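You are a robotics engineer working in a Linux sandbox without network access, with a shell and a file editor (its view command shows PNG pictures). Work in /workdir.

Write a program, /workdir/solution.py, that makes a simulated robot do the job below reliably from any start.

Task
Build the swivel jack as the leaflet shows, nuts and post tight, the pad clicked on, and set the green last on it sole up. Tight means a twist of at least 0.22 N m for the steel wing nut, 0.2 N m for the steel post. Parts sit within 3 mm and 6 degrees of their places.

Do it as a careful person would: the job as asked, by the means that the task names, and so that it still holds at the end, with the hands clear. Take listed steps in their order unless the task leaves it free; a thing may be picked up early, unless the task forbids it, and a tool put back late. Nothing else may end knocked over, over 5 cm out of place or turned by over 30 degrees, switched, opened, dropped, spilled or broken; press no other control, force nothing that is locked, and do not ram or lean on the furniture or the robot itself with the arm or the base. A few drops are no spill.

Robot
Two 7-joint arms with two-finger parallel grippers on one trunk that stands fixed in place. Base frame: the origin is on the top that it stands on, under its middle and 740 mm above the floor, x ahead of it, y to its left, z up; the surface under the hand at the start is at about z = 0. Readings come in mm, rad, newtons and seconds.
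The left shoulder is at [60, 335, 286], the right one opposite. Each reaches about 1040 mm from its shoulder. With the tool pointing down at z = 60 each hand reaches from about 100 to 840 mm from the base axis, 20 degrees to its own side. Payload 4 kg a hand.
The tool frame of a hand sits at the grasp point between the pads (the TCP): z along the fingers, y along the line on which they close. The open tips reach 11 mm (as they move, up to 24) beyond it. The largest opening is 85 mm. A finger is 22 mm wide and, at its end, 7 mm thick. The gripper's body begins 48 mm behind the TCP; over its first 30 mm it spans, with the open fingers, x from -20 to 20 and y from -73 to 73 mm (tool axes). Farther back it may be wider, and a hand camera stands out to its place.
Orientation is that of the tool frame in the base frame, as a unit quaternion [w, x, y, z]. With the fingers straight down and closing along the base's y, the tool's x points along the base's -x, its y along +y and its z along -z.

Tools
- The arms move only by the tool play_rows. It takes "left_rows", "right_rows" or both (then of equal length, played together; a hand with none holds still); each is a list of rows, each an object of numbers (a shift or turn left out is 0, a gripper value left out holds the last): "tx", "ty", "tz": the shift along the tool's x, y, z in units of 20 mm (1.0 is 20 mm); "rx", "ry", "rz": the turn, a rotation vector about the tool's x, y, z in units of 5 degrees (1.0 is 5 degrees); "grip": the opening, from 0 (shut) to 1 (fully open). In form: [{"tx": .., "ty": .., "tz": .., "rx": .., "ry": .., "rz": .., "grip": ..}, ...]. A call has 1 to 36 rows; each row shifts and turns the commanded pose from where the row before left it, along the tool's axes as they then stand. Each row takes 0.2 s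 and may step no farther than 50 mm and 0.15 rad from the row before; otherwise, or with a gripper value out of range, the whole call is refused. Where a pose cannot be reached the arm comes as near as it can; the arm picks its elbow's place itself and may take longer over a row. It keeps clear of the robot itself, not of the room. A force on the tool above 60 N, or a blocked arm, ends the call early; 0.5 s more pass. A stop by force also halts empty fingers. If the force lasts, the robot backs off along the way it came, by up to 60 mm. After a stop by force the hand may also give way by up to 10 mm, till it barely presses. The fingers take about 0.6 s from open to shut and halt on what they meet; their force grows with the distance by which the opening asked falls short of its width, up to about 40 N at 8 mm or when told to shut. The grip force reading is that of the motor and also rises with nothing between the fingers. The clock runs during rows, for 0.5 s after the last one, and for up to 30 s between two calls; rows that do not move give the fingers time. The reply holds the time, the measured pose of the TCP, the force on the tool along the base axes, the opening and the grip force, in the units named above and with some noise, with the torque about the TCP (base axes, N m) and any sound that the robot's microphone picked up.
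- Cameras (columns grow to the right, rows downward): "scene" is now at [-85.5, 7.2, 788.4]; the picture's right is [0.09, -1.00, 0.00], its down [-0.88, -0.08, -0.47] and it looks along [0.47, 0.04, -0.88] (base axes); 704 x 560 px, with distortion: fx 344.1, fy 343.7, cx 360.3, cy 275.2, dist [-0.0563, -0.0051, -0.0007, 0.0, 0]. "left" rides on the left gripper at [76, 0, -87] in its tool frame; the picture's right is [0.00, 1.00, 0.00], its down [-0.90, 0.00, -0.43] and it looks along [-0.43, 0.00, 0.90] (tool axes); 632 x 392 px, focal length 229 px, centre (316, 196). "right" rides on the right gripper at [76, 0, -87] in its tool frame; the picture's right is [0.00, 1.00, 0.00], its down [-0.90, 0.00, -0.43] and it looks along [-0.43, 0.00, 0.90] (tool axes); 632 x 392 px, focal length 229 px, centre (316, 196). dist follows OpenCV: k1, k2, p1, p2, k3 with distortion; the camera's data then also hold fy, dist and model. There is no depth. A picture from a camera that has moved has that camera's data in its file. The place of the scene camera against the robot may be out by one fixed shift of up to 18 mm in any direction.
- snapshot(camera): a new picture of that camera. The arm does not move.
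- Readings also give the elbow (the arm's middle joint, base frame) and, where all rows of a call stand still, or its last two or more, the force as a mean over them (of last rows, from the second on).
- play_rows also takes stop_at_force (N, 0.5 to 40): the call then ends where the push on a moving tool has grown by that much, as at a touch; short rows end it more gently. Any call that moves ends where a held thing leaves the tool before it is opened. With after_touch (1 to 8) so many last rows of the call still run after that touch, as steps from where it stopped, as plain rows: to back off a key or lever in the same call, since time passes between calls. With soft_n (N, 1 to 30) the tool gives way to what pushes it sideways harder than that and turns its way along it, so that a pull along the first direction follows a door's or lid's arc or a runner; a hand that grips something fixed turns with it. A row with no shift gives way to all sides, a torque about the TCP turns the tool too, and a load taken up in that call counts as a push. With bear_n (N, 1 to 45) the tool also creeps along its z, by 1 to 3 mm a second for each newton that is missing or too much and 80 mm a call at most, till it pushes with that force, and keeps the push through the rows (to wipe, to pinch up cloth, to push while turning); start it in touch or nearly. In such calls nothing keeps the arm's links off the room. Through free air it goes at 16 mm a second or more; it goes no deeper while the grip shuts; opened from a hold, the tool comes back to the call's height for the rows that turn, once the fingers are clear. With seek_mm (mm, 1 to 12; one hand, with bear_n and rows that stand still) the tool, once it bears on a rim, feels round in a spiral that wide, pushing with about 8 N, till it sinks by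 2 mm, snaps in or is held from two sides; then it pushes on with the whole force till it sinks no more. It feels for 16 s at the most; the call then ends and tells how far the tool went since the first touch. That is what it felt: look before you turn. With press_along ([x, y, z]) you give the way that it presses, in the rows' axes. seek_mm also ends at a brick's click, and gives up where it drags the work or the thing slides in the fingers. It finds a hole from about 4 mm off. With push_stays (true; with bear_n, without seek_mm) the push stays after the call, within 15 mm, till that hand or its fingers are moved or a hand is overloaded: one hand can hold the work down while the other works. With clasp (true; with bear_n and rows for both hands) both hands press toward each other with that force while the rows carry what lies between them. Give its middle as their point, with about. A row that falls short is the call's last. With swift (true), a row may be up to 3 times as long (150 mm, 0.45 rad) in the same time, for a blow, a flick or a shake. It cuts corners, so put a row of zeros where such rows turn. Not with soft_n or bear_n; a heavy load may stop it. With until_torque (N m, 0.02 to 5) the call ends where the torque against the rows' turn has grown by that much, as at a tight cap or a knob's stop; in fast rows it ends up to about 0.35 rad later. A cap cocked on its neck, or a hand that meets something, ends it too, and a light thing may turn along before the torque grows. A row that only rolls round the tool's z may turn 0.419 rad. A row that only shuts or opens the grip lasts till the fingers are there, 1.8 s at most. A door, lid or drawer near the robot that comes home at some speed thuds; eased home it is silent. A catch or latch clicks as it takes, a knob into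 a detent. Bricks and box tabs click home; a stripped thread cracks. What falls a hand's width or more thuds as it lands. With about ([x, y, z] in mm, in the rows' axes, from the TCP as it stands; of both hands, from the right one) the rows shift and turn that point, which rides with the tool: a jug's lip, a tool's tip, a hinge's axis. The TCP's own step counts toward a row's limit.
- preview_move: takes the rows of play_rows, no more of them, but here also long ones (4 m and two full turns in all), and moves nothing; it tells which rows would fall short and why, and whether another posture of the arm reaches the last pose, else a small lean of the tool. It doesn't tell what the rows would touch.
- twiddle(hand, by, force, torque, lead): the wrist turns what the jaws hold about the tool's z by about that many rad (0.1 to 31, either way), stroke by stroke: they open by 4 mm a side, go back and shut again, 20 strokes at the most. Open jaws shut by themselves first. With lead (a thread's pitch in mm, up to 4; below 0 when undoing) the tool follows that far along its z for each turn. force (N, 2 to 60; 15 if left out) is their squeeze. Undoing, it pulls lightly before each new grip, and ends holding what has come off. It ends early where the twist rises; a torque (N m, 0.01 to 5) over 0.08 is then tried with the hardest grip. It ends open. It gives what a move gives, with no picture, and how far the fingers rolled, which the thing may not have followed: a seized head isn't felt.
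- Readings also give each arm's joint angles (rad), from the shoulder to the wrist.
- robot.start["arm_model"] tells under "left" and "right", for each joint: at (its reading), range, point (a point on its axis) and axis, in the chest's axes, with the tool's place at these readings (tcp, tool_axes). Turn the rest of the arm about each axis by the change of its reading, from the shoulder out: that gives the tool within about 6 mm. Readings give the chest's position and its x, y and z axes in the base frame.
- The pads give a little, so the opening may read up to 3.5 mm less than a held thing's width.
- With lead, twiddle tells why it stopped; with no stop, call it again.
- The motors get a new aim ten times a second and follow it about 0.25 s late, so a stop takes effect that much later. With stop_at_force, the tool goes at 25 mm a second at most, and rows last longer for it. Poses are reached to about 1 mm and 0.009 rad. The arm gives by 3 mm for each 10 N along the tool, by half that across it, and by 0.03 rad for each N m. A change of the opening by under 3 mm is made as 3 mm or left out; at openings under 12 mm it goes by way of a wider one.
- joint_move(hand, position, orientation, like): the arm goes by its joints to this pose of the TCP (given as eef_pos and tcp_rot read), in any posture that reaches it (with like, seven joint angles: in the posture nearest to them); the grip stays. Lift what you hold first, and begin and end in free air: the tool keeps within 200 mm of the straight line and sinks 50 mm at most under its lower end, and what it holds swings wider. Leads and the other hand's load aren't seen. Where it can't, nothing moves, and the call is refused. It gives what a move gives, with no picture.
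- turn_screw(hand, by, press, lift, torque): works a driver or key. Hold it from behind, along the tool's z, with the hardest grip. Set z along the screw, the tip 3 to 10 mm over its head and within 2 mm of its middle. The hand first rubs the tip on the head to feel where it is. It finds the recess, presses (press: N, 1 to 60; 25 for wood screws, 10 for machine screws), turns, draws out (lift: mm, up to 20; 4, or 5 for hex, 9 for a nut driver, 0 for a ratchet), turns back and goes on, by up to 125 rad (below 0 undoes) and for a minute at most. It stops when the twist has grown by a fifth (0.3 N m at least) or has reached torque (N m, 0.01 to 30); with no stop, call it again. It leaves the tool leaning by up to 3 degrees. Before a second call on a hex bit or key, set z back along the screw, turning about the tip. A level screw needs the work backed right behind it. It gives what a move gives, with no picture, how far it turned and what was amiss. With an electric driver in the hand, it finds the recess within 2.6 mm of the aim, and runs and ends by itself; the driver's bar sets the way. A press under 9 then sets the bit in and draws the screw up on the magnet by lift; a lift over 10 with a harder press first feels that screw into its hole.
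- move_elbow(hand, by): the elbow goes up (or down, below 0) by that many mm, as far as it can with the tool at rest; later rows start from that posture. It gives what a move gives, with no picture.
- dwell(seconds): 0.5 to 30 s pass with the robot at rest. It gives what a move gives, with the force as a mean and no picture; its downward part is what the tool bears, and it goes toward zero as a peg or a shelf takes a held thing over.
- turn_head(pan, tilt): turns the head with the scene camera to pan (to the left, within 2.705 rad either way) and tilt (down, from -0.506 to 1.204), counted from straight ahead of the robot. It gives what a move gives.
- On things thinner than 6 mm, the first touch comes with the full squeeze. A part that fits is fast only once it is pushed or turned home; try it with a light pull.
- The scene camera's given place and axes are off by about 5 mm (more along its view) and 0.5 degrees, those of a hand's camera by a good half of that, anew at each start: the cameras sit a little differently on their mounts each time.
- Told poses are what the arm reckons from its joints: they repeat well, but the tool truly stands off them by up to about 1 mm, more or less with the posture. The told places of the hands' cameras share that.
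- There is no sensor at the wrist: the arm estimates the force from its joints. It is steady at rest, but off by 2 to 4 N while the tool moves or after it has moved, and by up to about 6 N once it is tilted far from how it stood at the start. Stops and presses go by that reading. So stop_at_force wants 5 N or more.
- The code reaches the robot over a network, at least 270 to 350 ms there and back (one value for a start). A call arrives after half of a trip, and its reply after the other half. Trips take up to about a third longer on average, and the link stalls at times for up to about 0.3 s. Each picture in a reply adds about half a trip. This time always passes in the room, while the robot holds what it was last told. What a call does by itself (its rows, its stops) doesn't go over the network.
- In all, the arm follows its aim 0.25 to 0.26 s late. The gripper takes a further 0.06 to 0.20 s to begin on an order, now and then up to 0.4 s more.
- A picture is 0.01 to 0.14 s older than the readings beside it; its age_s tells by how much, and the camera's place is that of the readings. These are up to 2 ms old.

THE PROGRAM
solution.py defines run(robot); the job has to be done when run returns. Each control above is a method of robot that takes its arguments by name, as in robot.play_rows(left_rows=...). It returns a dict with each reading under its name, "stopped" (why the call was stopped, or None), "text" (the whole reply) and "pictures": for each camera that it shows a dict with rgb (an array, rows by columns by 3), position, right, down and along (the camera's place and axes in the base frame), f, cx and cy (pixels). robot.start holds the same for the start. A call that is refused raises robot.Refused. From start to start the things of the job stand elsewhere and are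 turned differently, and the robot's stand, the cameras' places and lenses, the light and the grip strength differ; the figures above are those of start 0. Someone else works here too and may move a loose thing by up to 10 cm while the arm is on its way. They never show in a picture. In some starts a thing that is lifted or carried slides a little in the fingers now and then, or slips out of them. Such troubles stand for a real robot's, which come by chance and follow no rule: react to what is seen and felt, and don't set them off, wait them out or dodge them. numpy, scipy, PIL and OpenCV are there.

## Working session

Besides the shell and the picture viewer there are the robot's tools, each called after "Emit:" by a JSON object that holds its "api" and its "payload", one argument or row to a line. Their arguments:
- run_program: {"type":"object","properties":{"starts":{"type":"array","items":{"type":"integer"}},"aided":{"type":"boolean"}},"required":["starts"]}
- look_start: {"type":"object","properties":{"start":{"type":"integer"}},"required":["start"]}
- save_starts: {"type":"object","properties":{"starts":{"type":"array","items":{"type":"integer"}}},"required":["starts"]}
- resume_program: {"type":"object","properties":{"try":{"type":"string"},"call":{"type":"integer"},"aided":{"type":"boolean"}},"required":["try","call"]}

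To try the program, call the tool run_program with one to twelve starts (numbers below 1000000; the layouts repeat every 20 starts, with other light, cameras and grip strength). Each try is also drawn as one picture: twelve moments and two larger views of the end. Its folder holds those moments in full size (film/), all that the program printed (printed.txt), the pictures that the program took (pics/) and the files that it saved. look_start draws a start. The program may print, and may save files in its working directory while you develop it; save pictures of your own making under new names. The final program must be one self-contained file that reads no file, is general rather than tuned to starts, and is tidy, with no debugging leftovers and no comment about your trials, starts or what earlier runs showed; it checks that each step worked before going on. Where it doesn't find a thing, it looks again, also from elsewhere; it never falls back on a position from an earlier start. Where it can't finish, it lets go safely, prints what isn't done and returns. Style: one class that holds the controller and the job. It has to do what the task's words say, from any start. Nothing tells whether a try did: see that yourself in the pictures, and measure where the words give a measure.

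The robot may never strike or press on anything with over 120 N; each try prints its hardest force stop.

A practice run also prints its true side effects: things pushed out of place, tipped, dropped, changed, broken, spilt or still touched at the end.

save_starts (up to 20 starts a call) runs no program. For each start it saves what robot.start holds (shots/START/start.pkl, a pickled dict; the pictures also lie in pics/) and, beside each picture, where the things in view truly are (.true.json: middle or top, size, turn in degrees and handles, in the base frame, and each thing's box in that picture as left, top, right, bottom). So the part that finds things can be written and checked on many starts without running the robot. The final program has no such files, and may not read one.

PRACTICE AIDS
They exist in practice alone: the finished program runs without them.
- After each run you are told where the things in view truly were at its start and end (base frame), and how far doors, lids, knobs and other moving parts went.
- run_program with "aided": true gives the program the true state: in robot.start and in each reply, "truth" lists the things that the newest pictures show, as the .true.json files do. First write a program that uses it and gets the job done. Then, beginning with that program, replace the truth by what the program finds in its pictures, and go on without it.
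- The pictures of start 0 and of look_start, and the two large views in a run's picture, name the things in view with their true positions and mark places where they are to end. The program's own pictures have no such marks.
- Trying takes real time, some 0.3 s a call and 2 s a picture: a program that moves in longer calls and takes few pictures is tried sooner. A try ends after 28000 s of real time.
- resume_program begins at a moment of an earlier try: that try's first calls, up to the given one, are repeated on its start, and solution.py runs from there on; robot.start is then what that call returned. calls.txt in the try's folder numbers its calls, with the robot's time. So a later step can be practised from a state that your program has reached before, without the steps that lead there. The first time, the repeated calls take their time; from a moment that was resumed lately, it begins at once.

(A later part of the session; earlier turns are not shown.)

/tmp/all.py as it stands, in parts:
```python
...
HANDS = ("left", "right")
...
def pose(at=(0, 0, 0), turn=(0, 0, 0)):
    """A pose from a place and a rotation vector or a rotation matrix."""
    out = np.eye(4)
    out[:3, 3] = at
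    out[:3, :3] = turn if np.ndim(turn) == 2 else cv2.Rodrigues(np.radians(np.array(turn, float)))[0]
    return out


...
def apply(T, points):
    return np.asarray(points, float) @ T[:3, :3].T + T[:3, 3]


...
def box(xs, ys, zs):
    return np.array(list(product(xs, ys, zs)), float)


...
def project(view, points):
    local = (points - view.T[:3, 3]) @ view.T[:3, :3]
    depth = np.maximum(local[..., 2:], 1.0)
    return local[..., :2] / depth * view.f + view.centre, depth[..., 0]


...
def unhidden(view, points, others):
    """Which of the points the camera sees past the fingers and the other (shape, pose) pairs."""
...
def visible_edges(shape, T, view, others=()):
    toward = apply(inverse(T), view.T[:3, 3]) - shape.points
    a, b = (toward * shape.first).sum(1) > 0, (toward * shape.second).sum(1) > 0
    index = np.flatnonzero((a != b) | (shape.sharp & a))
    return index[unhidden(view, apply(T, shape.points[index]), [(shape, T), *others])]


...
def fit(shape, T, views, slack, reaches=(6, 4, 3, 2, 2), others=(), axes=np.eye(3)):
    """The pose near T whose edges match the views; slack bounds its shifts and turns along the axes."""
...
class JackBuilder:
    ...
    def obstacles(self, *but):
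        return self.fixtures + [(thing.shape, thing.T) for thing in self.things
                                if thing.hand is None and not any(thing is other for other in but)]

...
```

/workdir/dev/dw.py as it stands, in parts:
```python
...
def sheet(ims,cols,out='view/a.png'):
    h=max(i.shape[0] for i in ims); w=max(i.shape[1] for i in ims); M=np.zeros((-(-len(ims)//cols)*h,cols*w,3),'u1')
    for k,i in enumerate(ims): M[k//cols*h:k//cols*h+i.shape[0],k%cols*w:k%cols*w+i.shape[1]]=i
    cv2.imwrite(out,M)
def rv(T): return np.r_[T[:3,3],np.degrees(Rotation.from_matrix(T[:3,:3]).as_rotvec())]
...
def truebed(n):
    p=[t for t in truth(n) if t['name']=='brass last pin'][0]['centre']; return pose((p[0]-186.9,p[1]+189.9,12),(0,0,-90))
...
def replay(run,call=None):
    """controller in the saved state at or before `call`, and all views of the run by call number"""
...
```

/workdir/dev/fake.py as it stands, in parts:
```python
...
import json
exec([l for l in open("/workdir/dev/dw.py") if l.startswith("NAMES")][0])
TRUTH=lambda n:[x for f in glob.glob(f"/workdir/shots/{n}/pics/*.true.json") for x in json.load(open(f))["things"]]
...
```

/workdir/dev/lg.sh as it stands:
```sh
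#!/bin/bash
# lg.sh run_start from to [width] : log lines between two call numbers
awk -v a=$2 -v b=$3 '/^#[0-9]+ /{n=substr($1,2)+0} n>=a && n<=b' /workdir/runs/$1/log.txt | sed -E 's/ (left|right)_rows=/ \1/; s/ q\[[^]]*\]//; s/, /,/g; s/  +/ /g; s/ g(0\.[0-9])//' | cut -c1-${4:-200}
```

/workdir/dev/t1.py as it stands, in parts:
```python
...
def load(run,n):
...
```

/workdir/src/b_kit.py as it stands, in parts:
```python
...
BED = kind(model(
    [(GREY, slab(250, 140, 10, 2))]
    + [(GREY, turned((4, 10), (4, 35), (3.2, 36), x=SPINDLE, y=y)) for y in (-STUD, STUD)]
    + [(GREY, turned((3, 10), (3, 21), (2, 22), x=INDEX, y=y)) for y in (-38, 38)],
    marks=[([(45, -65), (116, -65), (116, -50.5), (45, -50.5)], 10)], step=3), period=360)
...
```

```bash
cd /workdir && grep -vE "^    (confirm|refit|regard)|pic[0-9]+$" runs/013_start0/log.txt | sed -n '21,400p' | sed -E 's/ (left|right)_rows=/ \1/; s/, /,/g; s/  +/ /g; s/ q\[[^]]*\]//' | cut -c1-210
```

```text
#41 t80 c0 left3 p[250.5,257.3,76.4] F[-0.6,1.5,-5.5] M[-0.24,0.25,0.01] w52.0 g39.5 
 take <spindle foot [253.1 257.7 12.1 -0. -0. 89.9] s0.36> <plan left c1.5 at[250.2 257.7 36.6] lean12 slant12 open70> -> True 
#43 t82 c0 left3 p[247.7,132.6,111.4] F[1.8,1.5,-5.8] M[-0.32,0.35,0.22] w52.0 g39.5 
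 aim left . [251.4 132.5 22.1 -0. 0.1 90.1] -> [248.8 133.2 45.9 178.9 -0.9 -18.7] 
#45 t84 c0 left4 p[248.8,133.8,74.4] F[-0.9,2.3,-5.0] M[-0.3,-0.09,0.22] w52.0 g39.8 
#46 t88 c0 left11 stop_at_force=9 p[248.3,133.5,47.7] F[-0.2,2.6,-3.3] M[-0.45,0.11,0.13] w52.0 g40.0 stopped in row 11 (left hand): FORCE
 lower left [248.8 133.2 45.9 178.9 -0.9 -18.7] 26 -0.70 9 -> 1.79 
 slide_in left . [248.8 133.2 45.9 178.9 -0.9 -18.7] -> True 
#47 t89 c0 left1 p[249.1,133.3,47.7] F[-1.0,2.5,-1.1] M[-0.54,0.04,0.14] w61.6 g0.0 
#48 t91 c0 left4 p[248.5,132.8,119.4] F[-0.1,2.0,0.2] M[-0.39,0.12,-0.01] w61.6 g0.1 
 seated <spindle foot [250.7 132.8 21.8 -0. -0. 90.6] s0.36> left [251.3 132.9 21.9 -0. -0. 90.1] -> True 
 fit_part spindle foot . -> <spindle foot [250.7 132.8 21.8 -0. -0. 90.6] s0.36> 
===== fit_part spindle foot done at call 49 t 90.9
#51 t95 c0 left9 p[221.7,435.1,110.0] F[-0.1,0.7,0.1] M[-0.08,-0.17,0.21] w85.2 g0.0 
 approach <washer [223.5 434.8 20.1 0. -0. 3.2] s0.51> . -> <plan left c2.3 at[222. 434.8 45. ] lean12 slant12 open40> 
#54 t100 c0 left15 stop_at_force=9 p[222.9,434.9,44.6] F[0.5,1.9,-1.1] M[-0.24,0.3,0.23] w40.0 g0.1 
#55 t101 c0 left1 p[223.1,435.0,44.9] F[0.7,1.8,-0.8] M[-0.21,0.31,0.23] w22.0 g39.7 
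#56 t103 c0 left3 p[222.7,435.0,85.2] F[0.2,1.0,-0.2] M[-0.09,0.24,0.2] w22.0 g39.8 
 take <washer [223.5 434.8 20.1 0. -0. 3.2] s0.51> <plan left c2.3 at[222. 434.8 45. ] lean12 slant12 open40> -> True 
#58 t106 c0 left7 p[304.3,133.6,111.6] F[-0.4,1.6,-1.0] M[-0.29,0.01,0.3] w22.0 g39.5 
 aim left . [304.1 132.5 31.8 -0. 0. -0.1] -> [ 301.6 133.4 56.2 -178.9 0.5 19.2] 
#60 t109 c0 left4 p[302.5,133.1,74.7] F[0.3,1.2,-0.1] M[-0.16,0.02,0.32] w22.0 g39.5 
#61 t111 c0 left8 stop_at_force=9 p[302.0,133.0,72.1] F[0.6,1.5,0.7] M[-0.19,0.11,0.25] w22.0 g39.8 stopped in row 6 (left hand): FORCE
 lower left [ 301.6 133.4 56.2 -178.9 0.5 19.2] 16 2.30 9 -> 15.86 
#62 t112 c0 left1 p[302.0,133.1,74.1] F[0.1,1.2,0.6] M[-0.09,0.0,0.26] w22.0 g39.3 
#63 t122 c0 left3 bear_n=14 seek_mm=4 p[302.7,132.4,67.8] F[-0.1,1.0,0.2] M[-0.17,0.05,0.06] w22.0 g40.0 the left tool went since the first touch: [0.8,-0.6,-4.1] stopped in row 3 (left hand): it sank and bears
#64 t123 c0 left1 p[303.0,132.4,69.7] F[0.1,2.2,-0.6] M[-0.35,0.25,0.14] w22.0 g39.5 
#65 t131 c0 left3 bear_n=14 seek_mm=4 p[302.6,131.9,67.7] F[-0.6,2.1,1.4] M[-0.29,-0.01,0.26] w22.0 g39.6 the left tool went since the first touch: [-0.2,-0.4,0.0] stopped in row 3 (left hand): it sank and bear
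 slide_in left . [ 301.6 133.4 56.2 -178.9 0.5 19.2] -> False 
#66 t133 c0 left7 p[302.6,131.8,98.1] F[0.1,2.7,0.3] M[-0.55,0.2,0.17] w22.0 g40.3 
 shun left [ 301.6 133.4 56.2 -178.9 0.5 19.2] -> None 
#68 t136 c0 left5 p[301.2,132.8,112.5] F[0.5,1.8,-2.1] M[-0.25,0.5,0.05] w22.0 g39.9 
 aim left . [302.5 133.1 31.6 -0. 0. 30.2] -> [300.5 132. 56.8 169.9 45.6 -18.2] 
#70 t138 c0 left4 p[300.4,132.5,75.8] F[-1.6,1.8,0.7] M[-0.27,-0.16,0.22] w22.0 g39.6 
#71 t140 c0 left8 stop_at_force=9 p[300.9,131.2,68.4] F[1.8,2.2,-2.0] M[-0.36,0.52,0.2] w22.0 g39.8 stopped in row 8 (left hand): FORCE
 lower left [300.5 132. 56.8 169.9 45.6 -18.2] 16 2.30 9 -> 11.64 
#72 t141 c0 left1 p[300.0,132.1,70.8] F[0.6,1.8,-0.6] M[-0.26,0.21,0.22] w22.0 g39.9 
#73 t159 c0 left3 bear_n=14 seek_mm=4 p[290.7,132.2,62.3] F[-1.5,0.1,6.4] M[-0.28,0.24,0.15] w22.0 g40.4 the left tool went since the first touch: [-9.8,1.1,-5.6]
 slide_in left . [300.5 132. 56.8 169.9 45.6 -18.2] -> True 
#74 t161 c0 left1 p[290.5,132.4,62.3] F[0.3,0.4,-0.4] M[-0.23,0.15,0.16] w30.8 g0.1 
#75 t162 c0 left4 p[291.0,132.3,122.2] F[-1.6,1.0,-1.6] M[-0.15,-0.09,0.11] w30.8 g0.0 
#78 t165 c0 left5 p[246.8,100.8,133.1] F[0.0,0.5,-1.2] M[-0.24,0.0,0.12] w85.2 g0.1 
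 seated <washer [304.4 132.5 31.8 -0. 0. 29.4] s0.51> left [302.1 132.8 31.9 -0. 0. 29.8] -> False 
 approach <washer [304.4 132.5 31.8 -0. 0. 29.4] s0.51> . -> None 
 approach <washer [304.4 132.5 31.8 -0. 0. 29.4] s0.51> . -> None 
#81 t175 c0 left11 p[271.9,435.3,108.2] F[0.7,-0.1,0.4] M[0.05,0.22,0.28] w85.2 g0.1 
 approach <washer [273.5 434.7 20.1 0. -0. 4.6] s0.48> . -> <plan left c2.0 at[272. 434.7 45. ] lean12 slant12 open40> 
#84 t180 c0 left14 stop_at_force=9 p[272.0,434.8,44.8] F[1.1,2.7,-0.4] M[-0.46,0.28,0.3] w40.4 g0.1 
#85 t182 c0 left1 p[272.1,434.9,45.0] F[1.2,2.7,-0.3] M[-0.49,0.29,0.29] w22.0 g39.6 
#86 t183 c0 left3 p[271.8,434.9,84.9] F[0.2,1.2,-1.4] M[-0.29,0.24,0.18] w22.0 g39.9 
 take <washer [273.5 434.7 20.1 0. -0. 4.6] s0.48> <plan left c2.0 at[272. 434.7 45. ] lean12 slant12 open40> -> True 
#88 t186 c0 left7 p[302.4,132.2,112.5] F[0.1,0.5,-0.3] M[-0.09,0.25,0.15] w22.0 g39.4 
 aim left . [304.2 132.5 31.8 0. 0. -29.9] -> [ 301.1 133.8 56.4 -170. 45.3 18.3] 
#90 t188 c0 left4 p[301.4,134.5,75.1] F[-0.7,1.8,-0.6] M[-0.11,0.06,0.19] w22.0 g39.6 
#91 t190 c0 left8 stop_at_force=9 p[301.6,133.9,72.1] F[-0.4,1.8,1.1] M[-0.2,-0.01,0.15] w22.0 g39.6 stopped in row 7 (left hand): FORCE
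 lower left [ 301.1 133.8 56.4 -170. 45.3 18.3] 16 2.30 9 -> 15.72 
#92 t191 c0 left1 p[301.6,133.9,74.1] F[-1.1,2.2,0.2] M[-0.32,-0.11,0.09] w22.0 g39.6 
#93 t196 c0 left3 bear_n=14 seek_mm=4 p[304.3,133.6,62.4] F[-1.0,0.4,0.5] M[-0.22,0.0,0.05] w22.0 g39.9 the left tool went since the first touch: [2.8,0.1,-9.4] stopped in row 3 (left hand): it sank and bears a
 slide_in left . [ 301.1 133.8 56.4 -170. 45.3 18.3] -> True 
#94 t197 c0 left1 p[304.3,133.6,62.3] F[-0.6,0.6,-0.8] M[-0.21,-0.01,0.03] w30.8 g0.0 
#95 t199 c0 left4 p[304.1,133.8,123.1] F[-0.2,0.7,-1.4] M[-0.23,0.32,0.12] w30.8 g0.0 
 seated <washer [302.8 133.2 31.6 0. 0. -29.7] s0.48> left [303. 133.3 31.5 0. 0. -29.7] -> True 
 fit_part washer . -> <washer [302.8 133.2 31.6 0. 0. -29.7] s0.48> 
===== fit_part washer done at call 96 t 198.7
 approach <wing nut [ 350.7 -340.5 20.4 48. -95.1 -95.1] s0.49> . -> None 
#98 t204 c0 left10 p[298.5,-302.1,104.8] F[-1.0,1.7,0.7] M[-0.34,0.04,0.19] w84.8 g0.1 
#101 t212 c0 left9 p[324.8,-325.4,99.3] F[-0.7,0.5,-0.4] M[-0.14,-0.19,0.29] w84.8 g0.0 
 approach <wing nut [ 348.8 -342.4 20.3 66.9 -90.4 -107.3] s0.36> . -> <plan left c4.4 at[ 324.9 -325.1 34.4] lean36 slant54 open56> 
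#104 t216 c0 left14 stop_at_force=9 p[324.9,-324.8,34.7] F[0.2,-0.1,-1.4] M[-0.34,-0.22,0.33] w56.0 g0.0 
#105 t218 c0 left1 p[325.5,-324.2,34.9] F[0.0,-0.5,0.9] M[0.01,0.07,0.2] w0.0 g31.7 
#106 t220 c0 left1 p[325.0,-324.6,34.6] F[-0.5,0.2,-1.6] M[-0.14,-0.28,0.18] w56.0 g0.1 
 shun left [ 324.9 -325.1 34.4 140.2 -45.6 71.5] -> None 
#107 t222 c0 left3 p[324.7,-324.2,94.8] F[-0.6,0.4,-1.0] M[-0.18,-0.17,0.33] w56.0 g0.0 
 take <wing nut [ 348.8 -342.4 20.3 66.9 -90.4 -107.3] s0.36> <plan left c4.4 at[ 324.9 -325.1 34.4] lean36 slant54 open56> -> False 
 approach <wing nut [ 183.3 -111.9 20.4 4.3 125.3 125.3] s0.45> . -> None 
#109 t231 c0 left28 p[398.1,559.7,288.3] F[-0.1,0.7,-0.1] M[-0.14,0.08,0.22] w56.0 g0.0 
#111 t235 c0 right13 p[166.0,-77.3,116.3] F[-1.4,0.3,-0.5] M[-0.12,-0.32,0.06] w85.2 g0.1 
#114 t242 c0 right23 p[182.3,-86.8,100.4] F[-2.1,-0.5,2.7] M[0.24,-0.38,0.2] w85.2 g0.1 
 approach <wing nut [ 179.1 -111.3 20.3 -12.1 115.2 112.8] s0.42> . -> <plan right c4.7 at[182.2 -86.4 36.6] lean50 slant40 open56> 
#117 t247 c0 right14 stop_at_force=9 p[182.7,-86.8,35.4] F[0.4,0.4,2.5] M[0.13,-0.15,0.04] w56.0 g0.1 
#118 t248 c0 right1 p[175.7,-84.1,38.2] F[-14.1,4.4,8.8] M[0.02,0.24,-0.27] w16.4 g40.1 
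#119 t251 c0 right1 p[175.7,-84.1,38.1] F[0.0,-0.9,0.8] M[0.09,-0.18,0.0] w56.0 g0.1 
 shun right [182.2 -86.4 36.6 111.2 98.3 -40.5] -> None 
#120 t252 c0 right3 p[182.7,-86.7,96.2] F[-0.9,-0.1,1.0] M[0.09,-0.28,-0.08] w56.0 g0.1 
 take <wing nut [ 179.1 -111.3 20.3 -12.1 115.2 112.8] s0.42> <plan right c4.7 at[182.2 -86.4 36.6] lean50 slant40 open56> -> False 
 approach <wing nut [ 179.1 -111.3 20.3 -12.1 115.2 112.8] s0.42> . -> None 
#122 t256 c0 right7 p[176.3,-130.8,116.9] F[-1.0,0.8,1.1] M[-0.12,-0.26,0.05] w85.2 g0.0 
 spot -> None <wing nut [ 143.8 -118.5 8.2 67.2 -90. -106.9] s0.53>
 approach <wing nut [ 179.1 -111.3 20.3 -12.1 115.2 112.8] s0.42> . -> None 
 approach <wing nut [ 143.8 -118.5 8.2 67.2 -90. -106.9] s0.53> . -> None 
 approach <wing nut [ 143.8 -118.5 8.2 67.2 -90. -106.9] s0.53> . -> None 
 approach <wing nut [ 143.8 -118.5 8.2 67.2 -90. -106.9] s0.53> . -> None 
 approach <wing nut [ 348.8 -342.4 20.3 66.9 -90.4 -107.3] s0.36> . -> None 
#125 t267 c0 right15 p[400.0,-560.9,290.2] F[-0.9,-0.4,0.5] M[0.09,-0.19,-0.01] w85.2 g0.2 
#127 t273 c0 left20 p[296.1,-303.6,106.2] F[0.8,0.6,-1.1] M[-0.22,0.0,0.12] w84.8 g0.0 
 spot -> None <wing nut [ 363.4 -354.8 12.1 0. -0. 9.7] s0.53>
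 approach <wing nut [ 348.8 -342.4 20.3 66.9 -90.4 -107.3] s0.36> . -> None 
#130 t279 c0 left20 p[400.2,561.7,288.5] F[-0.6,0.7,-0.6] M[-0.03,-0.08,0.01] w84.8 g0.1 
#132 t284 c0 right17 p[363.7,-354.9,112.7] F[-1.2,-1.5,1.0] M[0.17,-0.33,0.04] w85.2 g0.1 
 approach <wing nut [ 363.6 -355. 12.1 0. -0. 9.9] s0.51> . -> None 
#135 t288 c0 right2 p[363.3,-354.1,113.3] F[-1.1,0.2,0.6] M[-0.06,-0.27,-0.02] w85.2 g0.0 
 approach <wing nut [ 363.6 -354.8 12.1 0. -0. 9.7] s0.51> . -> <plan right c1.3 at[ 363.4 -353.7 48.6] lean12 slant12 open56> 
#138 t292 c0 right14 stop_at_force=9 p[363.6,-353.8,48.5] F[-1.6,-0.3,1.4] M[-0.15,-0.28,0.0] w56.0 g0.0 
#139 t294 c0 right1 p[363.6,-353.8,48.6] F[-1.4,0.0,1.7] M[-0.18,-0.3,0.0] w38.0 g39.3 
#140 t295 c0 right3 p[363.3,-353.2,88.7] F[-1.7,-0.7,0.2] M[0.02,-0.33,-0.03] w38.0 g40.0 
 take <wing nut [ 363.6 -354.8 12.1 0. -0. 9.7] s0.51> <plan right c1.3 at[ 363.4 -353.7 48.6] lean12 slant12 open56> -> True 
#142 t299 c0 right8 p[385.8,3.1,88.3] F[-0.3,-0.5,-0.1] M[-0.01,-0.2,0.0] w38.0 g39.9 
 aim right . [385. 3.2 12.1 0. 0. 0. ] -> [ 385. 4.2 48.5 -121. -121. -12.7] 
#143 t301 c0 right3 p[385.2,5.1,56.0] F[-1.9,-0.5,-0.1] M[-0.01,-0.34,0.02] w38.0 g39.9 
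#144 t304 c0 right8 stop_at_force=6 p[385.3,5.0,48.8] F[-1.7,0.1,2.6] M[-0.15,-0.25,0.03] w38.0 g39.4 
 lower right [ 385. 4.2 48.5 -121. -121. -12.7] 4 -0.50 6 -> 0.31 
 set_down right . [ 385. 4.2 48.5 -121. -121. -12.7] -> True 
#145 t305 c0 right1 p[385.5,4.8,47.6] F[-2.7,-0.3,0.7] M[-0.02,-0.46,0.02] w46.8 g0.0 
#146 t306 c0 right3 p[385.3,4.7,93.1] F[-1.1,1.0,0.4] M[-0.29,-0.19,0.0] w46.8 g0.1 
#148 t308 c0 right2 p[386.1,4.4,113.4] F[-2.1,0.5,-0.3] M[-0.16,-0.42,0.07] w85.2 g0.1 
 approach <wing nut [385.4 3.9 12.1 0. -0. -0.1] s0.46> . -> <plan right c1.4 at[385.4 3.9 47.9] lean0 slant0 open56> 
#151 t313 c0 right15 stop_at_force=9 p[385.3,3.9,48.1] F[0.1,-0.2,1.8] M[-0.05,-0.09,-0.06] w56.4 g0.0 
#152 t314 c0 right1 p[385.6,4.0,48.6] F[0.2,-0.3,1.9] M[-0.04,-0.09,-0.06] w38.0 g39.7 
#153 t316 c0 right3 p[385.8,3.6,89.4] F[-2.0,-0.4,-0.1] M[0.02,-0.32,0.03] w38.0 g39.0 
 take <wing nut [385.4 3.9 12.1 0. -0. -0.1] s0.46> <plan right c1.4 at[385.4 3.9 47.9] lean0 slant0 open56> -> True 
#155 t320 c0 right12 p[303.1,133.4,122.9] F[-0.7,-0.8,1.1] M[0.04,-0.14,0.1] w38.0 g39.5 
 aim right . [302.7 133. 35.6 -0. 0. 90.1] -> [ 304.6 132.6 72.2 -0.4 -179.6 0. ] 
#157 t322 c0 right4 p[304.5,133.1,86.6] F[-0.9,0.5,2.4] M[-0.23,-0.18,0.17] w38.0 g40.1 
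#158 t324 c0 right8 stop_at_force=6 p[304.5,132.9,82.0] F[-1.2,0.8,0.6] M[-0.27,-0.22,0.03] w38.0 g39.9 stopped in row 6 (right hand): FORCE
 lower right [ 304.6 132.6 72.2 -0.4 -179.6 0. ] 12 0 6 -> 9.81 
#159 t331 c0 right30 bear_n=5 p[304.2,132.9,81.2] F[-1.6,0.2,6.0] M[0.01,-0.08,0.15] w38.0 g40.2 
#160 t334 c0 right6 stop_at_force=7 p[304.2,132.8,81.2] F[-0.2,1.2,0.8] M[-0.06,-0.11,0.12] w38.0 g39.6 stopped in row 6 (right hand): FORCE
#161 t335 c0 right1 p[304.2,132.8,81.2] F[0.1,2.9,0.2] M[-0.07,-0.09,0.11] w38.0 g39.2 
 holds_fast right -> True 
#162 t339 c0 right10 p[304.5,130.6,80.6] F[-0.1,-0.2,0.2] M[-0.13,-0.13,-0.01] w46.8 g0.0 
#163 t341 c0 right1 p[305.5,131.1,81.0] F[1.4,0.4,0.1] M[-0.07,-0.2,0.03] w38.0 g39.4 
#164 t348 c0 right8 bear_n=3 until_torque=0.25 p[303.6,134.3,80.4] F[-3.4,6.8,3.3] M[0.01,-0.37,0.03] w38.0 g39.9 
#165 t352 c0 right10 p[306.2,128.7,78.3] F[-2.3,1.0,0.0] M[-0.35,-0.39,-0.04] w46.8 g0.1 
#166 t354 c0 right1 p[306.2,129.1,78.5] F[1.0,2.0,0.2] M[-0.27,-0.23,0.0] w38.0 g40.3 
#167 t361 c0 right8 bear_n=3 until_torque=0.25 p[302.3,136.4,77.8] F[-5.0,10.0,2.4] M[0.23,0.0,0.05] w38.0 g39.6 
#168 t366 c0 right10 p[307.8,123.7,75.7] F[-1.5,-0.5,0.8] M[0.02,-0.27,-0.01] w46.8 g0.1 
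#169 t367 c0 right1 p[309.1,124.4,75.9] F[2.3,0.7,0.5] M[0.03,-0.07,-0.02] w38.0 g39.2 
#170 t377 c0 right8 bear_n=3 until_torque=0.25 p[309.7,135.0,74.8] F[-0.7,0.9,0.6] M[-0.22,-0.37,0.12] w38.0 g40.0 stopped in row 8 (right hand): the torque grew by the amount asked; the commanded pose is now t
#171 t378 c0 dwell seconds=0.5 p[309.7,135.0,74.8] F[-1.0,0.7,0.4] M[-0.21,-0.35,0.09] w38.0 g40.3 
 TORQUE stop 0.09 0.09
#172 t380 c0 right1 p[309.6,134.9,74.6] F[-1.7,0.2,-0.1] M[-0.2,-0.38,0.09] w46.8 g0.2 
#173 t381 c0 dwell seconds=0.5 p[309.6,135.0,74.7] F[-1.7,0.2,-0.1] M[-0.18,-0.38,0.09] w46.8 g0.0 
 TORQUE open 0.09 0.09
#174 t385 c0 right8 p[310.1,134.8,74.4] F[-2.5,-0.3,1.5] M[-0.03,-0.58,0.05] w46.8 g0.1 
#175 t387 c0 right1 p[309.8,134.8,74.5] F[-2.5,-0.3,1.6] M[-0.03,-0.57,0.06] w38.0 g39.5 
#176 t394 c0 right30 until_torque=0.35 p[318.3,134.7,74.5] F[11.1,3.7,2.3] M[-0.2,-0.69,0.17] w38.0 g39.5 
#177 t395 c0 dwell seconds=0.5 p[318.3,134.6,74.5] F[10.8,3.0,1.6] M[-0.04,-0.71,0.17] w38.0 g39.7 
 TORQUE stop2 0.17 0.17
#178 t397 c0 right1 p[318.4,134.6,74.4] F[-1.7,0.2,1.6] M[-0.05,-0.4,0.05] w46.8 g0.1 
#179 t398 c0 dwell seconds=0.5 p[318.4,134.6,74.5] F[-1.6,0.2,1.6] M[-0.05,-0.4,0.05] w46.8 g0.0 
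 TORQUE open 0.05 0.05
 screw_on right . [ 304.6 132.6 72.2 -0.4 -179.6 0. ] -> True 
#180 t400 c0 right1 p[318.4,134.6,74.5] F[-1.7,0.2,1.6] M[-0.06,-0.4,0.05] w46.8 g0.1 
#181 t402 c0 right3 p[311.0,134.6,132.8] F[-2.3,0.5,-1.0] M[-0.13,-0.49,0.05] w46.8 g0.1 
 seated <wing nut [305.5 131.3 35.9 0. -0. -30.2] s0.46> right [304.9 132.1 36.2 -0. -0. -30.4] -> True 
 fit_part wing nut . -> <wing nut [305.5 131.3 35.9 0. -0. -30.2] s0.46> 
===== fit_part wing nut done at call 182 t 401.7
end 182 cpu 32.527681495
```

View /workdir/runs/013_start0/film.png

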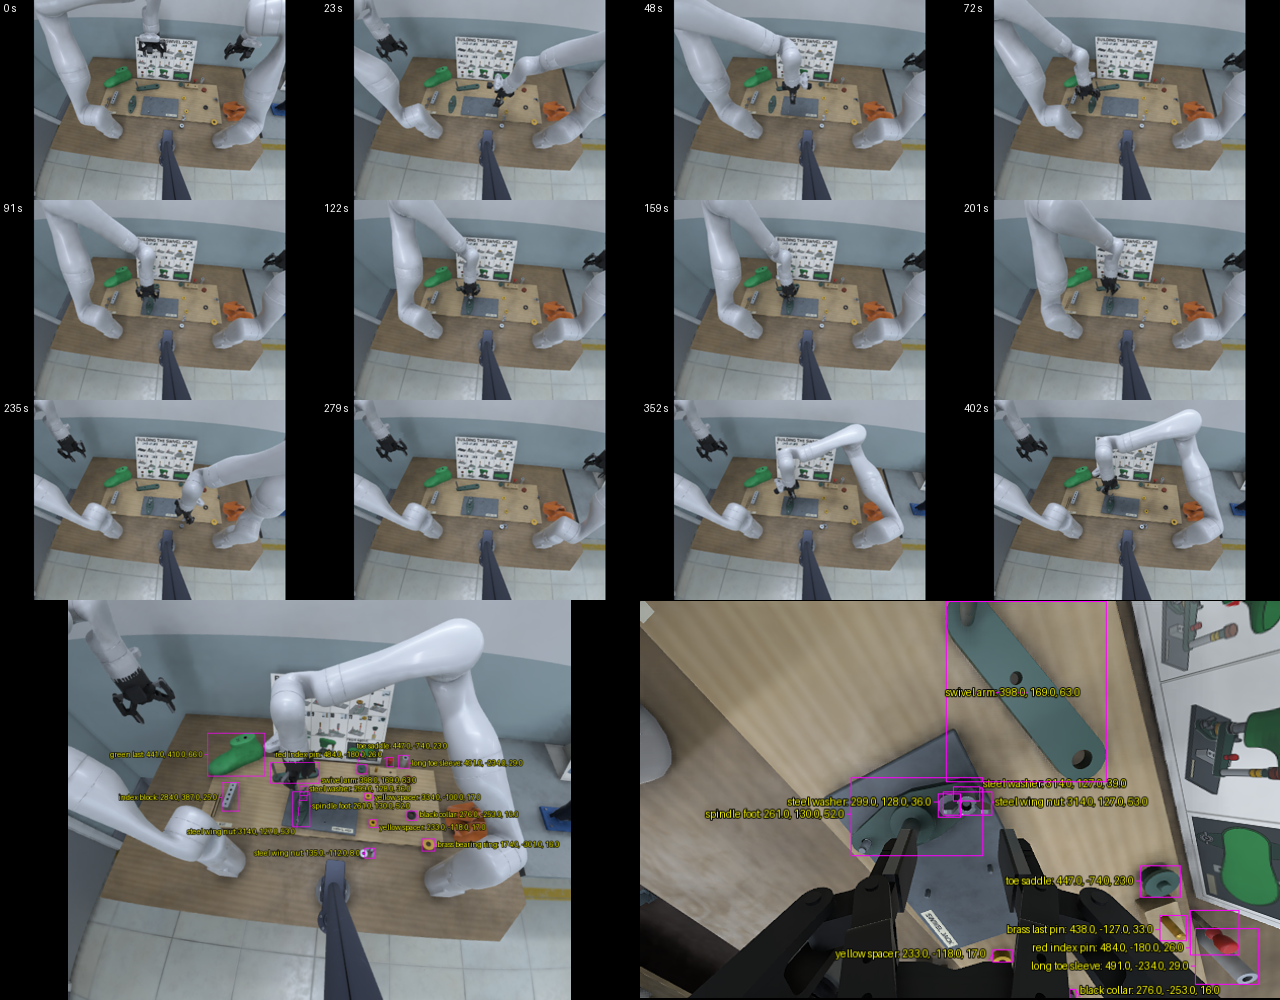

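```bash
cd /workdir && dev/lg.sh 013_start0 52 96 | grep -E "refit|regard|confirm|pic"; cat src/c_vis.py; python3 - <<'EOF'
import pickle
R=pickle.load(open('/workdir/runs/013_start0/replies.pkl','rb'))
for i in (63,73,159,170): print(i,[l for l in R[i]['text'].split('\n') if not l.startswith(('left_','right_','left joints','right joints','time_s','chest','head'))], R[i]['stopped'])
EOF
```

```text
#52 c0 pic14
 confirm <washer [223.5 434.8 20.1 0. -0. 3.2] s0.51> . -> True by [ 0.3 -0.5 -0. ]
#59 c0 pic15
 regard left . -> None moved [0.4 0.3 0. ] turn [ 0. 0.2 -0. ] sup 0.64
 refit -> None bed [-1.3 0.3 -0.1] yaw0.29 sup0.42
#69 c0 pic16
 regard left . -> None moved [ 1. -0.2 0. ] turn [ 0. -0. -0.] sup 0.10
 refit -> None bed [ 0.1 -0.6 0.3] yaw0.33 sup0.41
#76 c0 pic17
 refit -> None bed [-0.2 0.2 -0. ] yaw-0.38 sup0.40 washer [10.6 -0.4 -5.6] yaw-0.38 sup0.09
#79 c0 pic18
 refit -> None bed [ 1.8 -0.1 -0. ] yaw-0.02 sup0.48 washer [ 1.9 -0.2 -0. ] yaw-0.02 sup0.11
#82 c0 pic19
 confirm <washer [273.5 434.7 20.1 0. -0. 4.6] s0.48> . -> True by [ 0.1 -0.6 0. ]
#89 c0 pic20
 regard left . -> None moved [ 0.5 -0.6 0. ] turn [-0. 0.3 0. ] sup 0.48
 refit -> None bed [-1.2 0.8 -0.3] yaw-0.00 sup0.36
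#96 c0 pic21
 refit -> None bed [-0.3 -0.3 0.1] yaw0.02 sup0.38 washer [-3.2 0.3 -6. ] yaw0.02 sup0.29
# ---------------------------------------------------------------- measuring in pictures

def project(view, points):
    local = (points - view.T[:3, 3]) @ view.T[:3, :3]
    depth = np.maximum(local[..., 2:], 1.0)
    return local[..., :2] / depth * view.f + view.centre, depth[..., 0]


def on_level(view, pixels, z):
    """Where the pixels' rays meet a level plane."""
    pixels = np.asarray(pixels, float)
    rays = np.concatenate([(pixels - view.centre) / view.f, np.ones_like(pixels[..., :1])], -1) @ view.T[:3, :3].T
    return view.T[:3, 3] + rays * (z - view.T[2, 3]) / np.minimum(rays[..., 2:], -1e-3)


def in_picture(view, points):
    pixel, depth = project(view, points)
    height, width = view.free.shape
    inside = (depth > 20) & (pixel > 3).all(-1) & (pixel < (width - 4, height - 4)).all(-1)
    pixel = np.where(inside[..., None], pixel, 0).round().astype(int)
    return inside & view.free[pixel[..., 1], pixel[..., 0]]


def hidden_by(shape, eye, points):
    hidden = np.zeros(len(points), bool)
    for piece in shape.solids:
        near = points @ piece.planes[:, :3].T + piece.planes[:, 3] + 0.15
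        fall = near - (piece.planes[:, :3] @ eye + piece.planes[:, 3] + 0.15)
        t = near / np.where(np.abs(fall) < 1e-9, 1e-9, fall)
        hidden |= np.where(fall > 0, t, 0.0).max(1) < np.where(fall > 0, 1.0, t).min(1)
    return hidden


def unhidden(view, points, others):
    """Which of the points the camera sees past the fingers and the other (shape, pose) pairs."""
    seen, eye = in_picture(view, points), view.T[:3, 3]
    low, high = np.minimum(points.min(0), eye), np.maximum(points.max(0), eye)
    for shape, T in others:
        corners = apply(T, shape.corners)
        if (corners.min(0) < high).all() and (corners.max(0) > low).all() and seen.any():
            back = inverse(T)
            seen[seen] = ~hidden_by(shape, apply(back, eye), apply(back, points[seen]))
    return seen


def visible_edges(shape, T, view, others=()):
    toward = apply(inverse(T), view.T[:3, 3]) - shape.points
    a, b = (toward * shape.first).sum(1) > 0, (toward * shape.second).sum(1) > 0
    index = np.flatnonzero((a != b) | (shape.sharp & a))
    return index[unhidden(view, apply(T, shape.points[index]), [(shape, T), *others])]


def in_the_way(shape, T, views, others):
    """Those of the others that hide some of the shape in one of the views."""
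    points = apply(T, shape.skin[::5])
    ends = np.vstack([points, *(view.T[:3, 3] for view in views)])
    low, high = ends.min(0), ends.max(0)
    return [(other, place) for other, place in others for corners in [apply(place, other.corners)]
            if (corners.min(0) < high).all() and (corners.max(0) > low + 0.5).all() for back in [inverse(place)]
            if any(hidden_by(other, apply(back, view.T[:3, 3]), apply(back, points)).any() for view in views)]


def match_edges(shape, T, view, index, reach):
    """For each edge sample, the nearest step in the picture across that edge."""
    points = apply(T, shape.points[index])
    pixel, depth = project(view, points)
    along = project(view, points + shape.tangents[index] @ T[:3, :3].T)[0] - pixel
    normal = unit(along)[:, ::-1] * (1, -1)
    offsets = np.arange(-reach - 1, reach + 1.01, 0.5)
    at = (pixel[:, None] + offsets[:, None] * normal[:, None]).astype(np.float32)
    profile = cv2.remap(view.tones, at[..., 0], at[..., 1], cv2.INTER_LINEAR, borderMode=cv2.BORDER_REPLICATE)
    slope = np.linalg.norm(profile[:, 2:] - profile[:, :-2], axis=2)
    left, mid, right = slope[:, :-2], slope[:, 1:-1], slope[:, 2:]
    strength = mid / (mid + 0.03) * ((mid >= left) & (mid >= right))
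    best = np.arange(len(index)), (strength * np.exp(-0.5 * (offsets[2:-2] / (0.6 * reach)) ** 2)).argmax(1)
    left, mid, right = left[best], mid[best], right[best]
    miss = offsets[2:-2][best[1]] + 0.25 * np.clip((right - left) / np.maximum(2 * mid - left - right, 1e-6), -1, 1)
    sight = (pixel - view.centre) / view.f
    pull = np.c_[normal, -(normal * sight).sum(1)] * (view.f / depth)[:, None] @ view.T[:3, :3].T
    return Record(points=points, pull=pull, miss=miss, strength=strength[best] ** 2,
                  length=np.minimum(np.linalg.norm(along, axis=1), 4.0))


def slopes(match, centre):
    """How the matched edges move in the picture with a shift and with a turn about the centre."""
    return np.c_[match.pull, np.radians(np.cross(match.points - centre, match.pull))]


def robust_step(J, matches, reach, prior, moved):
    miss = np.concatenate([m.miss for m in matches])
    trust = np.concatenate([m.strength * m.length for m in matches]) * 0.3
    step = np.zeros(len(moved))
    for _ in range(4):
        weighted = J.T * (trust / (1 + ((miss - J @ step) / (0.25 * reach)) ** 2))
        step = np.linalg.solve(weighted @ J + prior, weighted @ miss - prior @ moved)
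    return step


def fit(shape, T, views, slack, reaches=(6, 4, 3, 2, 2), others=(), axes=np.eye(3)):
    """The pose near T whose edges match the views; slack bounds its shifts and turns along the axes."""
    frame = np.kron(np.eye(2), axes)
    prior, moved = frame @ np.diag(1 / np.square(slack)) @ frame.T, np.zeros(6)
    others = in_the_way(shape, T, views, others)
    for reach in reaches:
        centre = apply(T, shape.middle)
        matches = [match_edges(shape, T, view, index, reach) for view in views
                   for index in [visible_edges(shape, T, view, others)] if len(index)]
        if not matches:
            break
        step = robust_step(np.vstack([slopes(m, centre) for m in matches]), matches, reach, prior, moved)
        moved += step
        T = twisted(T, step[:3], step[3:], centre)
    return T


def edge_support(shape, T, views, others=()):
    """The share of the shape's visible edges that the views show, from 0 to 1."""
    got = total = 0.0
    for view in views:
        index = visible_edges(shape, T, view, others)
        if len(index):
            m = match_edges(shape, T, view, index, 2)
            got += (m.length * m.strength * np.exp(-0.5 * (m.miss / 0.7) ** 2)).sum()
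            total += m.length.sum()
    return got / (total + 5)


def calibrate(shape, T, views):
    """How the camera truly sits on its mount, and the pose of a level thing seen in all the views."""
    mount, moved = np.eye(4), np.zeros(12)
    prior = np.diag(1 / np.square([4, 4, 4, 0.4, 0.4, 0.4, 30, 30, 0.02, 0.01, 0.01, 10]))
    for reach in (14, 12, 10, 10, 8, 8, 6, 6, 4, 4, 3, 3, 2, 2, 2):
        blocks, matches = [], []
        for view in views:
            view.T = view.told @ mount
            index = visible_edges(shape, T, view)
            if len(index) > 20:
                matches.append(match_edges(shape, T, view, index, reach))
                own = -slopes(matches[-1], view.T[:3, 3]) @ np.kron(np.eye(2), view.T[:3, :3])
                blocks.append(np.c_[own, slopes(matches[-1], T[:3, 3])])
        step = robust_step(np.vstack(blocks), matches, reach, prior, moved)
        moved += step
        mount, T = mount @ pose(step[:3], step[3:6]), twisted(T, step[6:9], step[9:], T[:3, 3])
    for view in views:
        view.T = view.told @ mount
    return Record(mount=mount, T=T, support=edge_support(shape, T, views))


63 ['the left tool went since the first touch: [0.8, -0.6, -4.1]', 'stopped in row 3 (left hand): it sank and bears again, or is held from two sides; the commanded pose is now the measured one'] stopped in row 3 (left hand): it sank and bears again, or is held from two sides; the commanded pose is now the measured one
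73 ['the left tool went since the first touch: [-9.8, 1.1, -5.6]'] None
159 [] None
170 ['stopped in row 8 (right hand): the torque grew by the amount asked; the commanded pose is now the measured one'] stopped in row 8 (right hand): the torque grew by the amount asked; the commanded pose is now the measured one
```

```bash
cd /workdir && cat > dev/t21.py <<'EOF'
exec(open('/workdir/dev/dw.py').read())
J,V=replay('013_start0',49); print({h:rv(J.mount[h]) for h in HANDS}); TB=pose((251.1,62.9,12),(0,0,-90)); print(rv(J.bed.T))
ims=[]
for k in (59,69,89):
    v=V[k]
    T=fit(BED,TB,[v],(1.5,1.5,.3,.01,.01,.3),(5,3,2,2),J.obstacles(J.bed)); print(k,rv(T),apply(T,(-70,53,36)), rv(v.tool))
    S=3; im=cv2.resize(v.rgb[:,:,::-1],None,fx=S,fy=S,interpolation=cv2.INTER_CUBIC)
    for p in project(v,apply(T,BED.points[visible_edges(BED,T,v,J.obstacles(J.bed))]))[0]: cv2.circle(im,tuple(((p+.5)*S*16).astype(int)),14,(255,0,255),-1,cv2.LINE_AA,4)
    ims.append(im[150:850,450:1450])
sheet(ims[::2],1)
EOF
python3 dev/t21.py
```

```text
{'left': array([-4.8,  1.9,  2.6,  0. , -0.1, -0.2]), 'right': array([-0.5, -1. , -1.9,  0.6,  0. , -0.2])}
[251.   62.6  11.8  -0.    0.  -90.1]
59 [249.7  62.9  11.6   0.    0.  -89.8] [302.4 133.1  47.6] [304.3 133.6 111.6 179.   -0.5 -18.9]
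69 [249.8  62.3  11.9   0.    0.  -89.5] [302.2 132.7  47.9] [301.2 132.8 112.5 170.   45.6 -18. ]
89 [250.1  63.3  11.5   0.    0.  -89.9] [303.  133.4  47.5] [ 302.4  132.2  112.5 -170.1   45.3   17.5]
```

View /workdir/view/a.png

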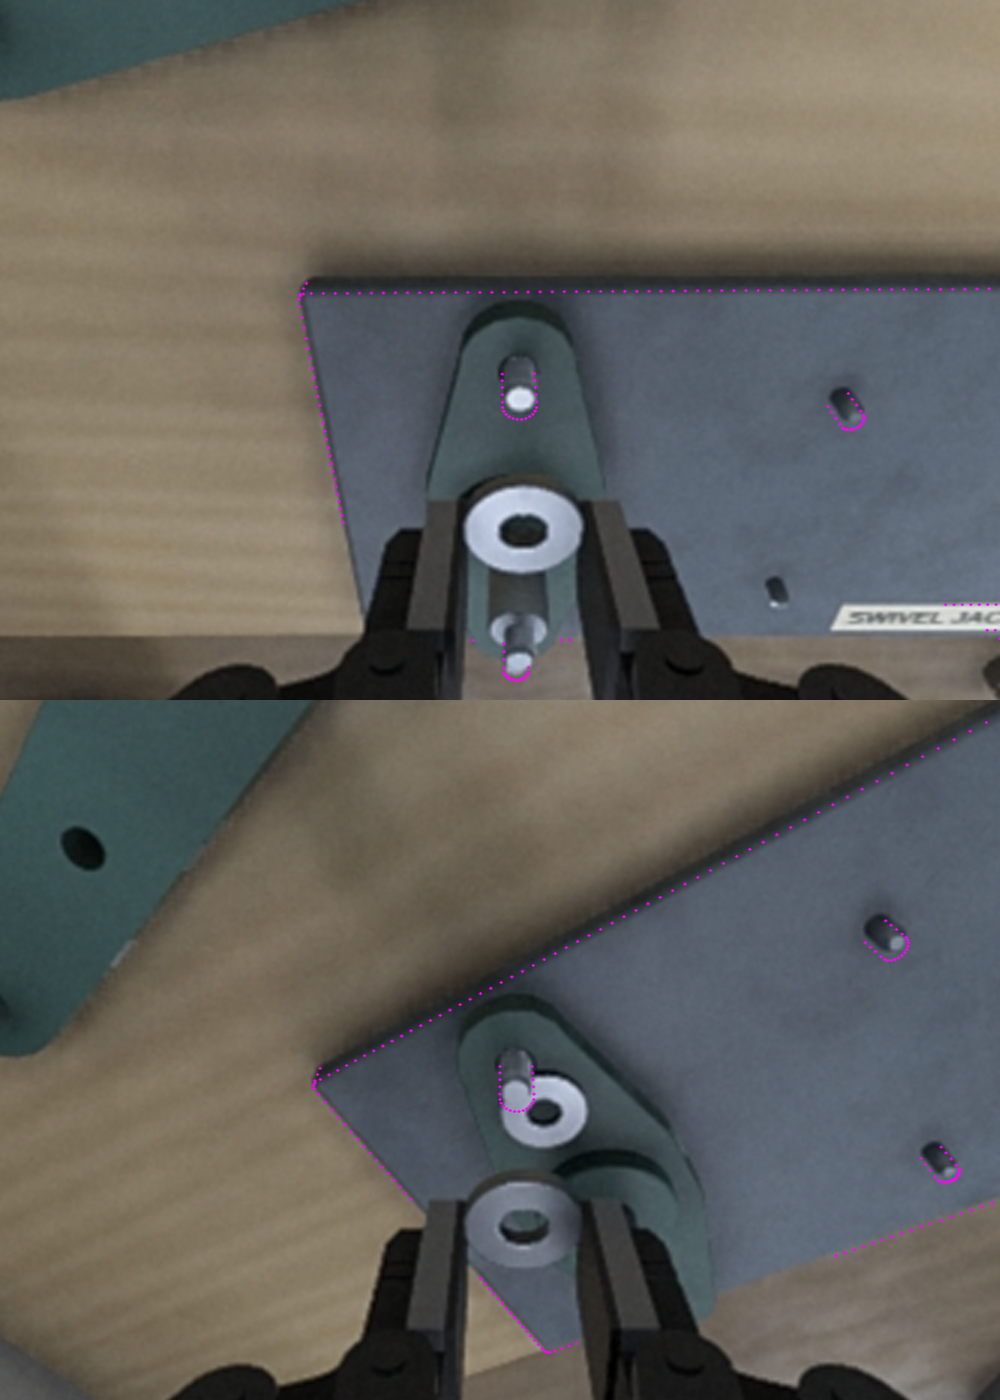

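```bash
cd /workdir && cat > dev/t22.py <<'EOF'
exec(open('/workdir/dev/dw.py').read())
ims=[]
for run,n in (('013_start0',0),('013_start6',6),('013_start8',8),('013_start4',4)):
    J,V=replay(run,0); TB=truebed(n); L=[]
    for c in ((-125,70,10),(-125,-70,10),(125,70,10),(125,-70,10)):
        P=apply(TB,c); L+=[(np.linalg.norm(v.T[:3,3]-P),k,P) for k,v in V.items() if k<140 and unhidden(v,P+box((-9,9),(-9,9),(0,)),()).all()]
    L.sort(key=lambda a:a[0])
    for d,k,P in L[:6:2]:
        v=V[k]; px,_=project(v,P); S=8; M=np.array([[S,0,200-S*px[0]],[0,S,150-S*px[1]]]); im=cv2.warpAffine(v.rgb[:,:,::-1],M,(400,300),flags=cv2.INTER_CUBIC)
        im=np.clip(255*(im/255.)**.7,0,255).astype('u1'); cv2.putText(im,f'{run} {k} d{d:.0f}',(2,12),0,.4,(0,255,255),1); ims.append(im)
sheet(ims,3)
EOF
python3 dev/t22.py
```

```text
(no output)
```

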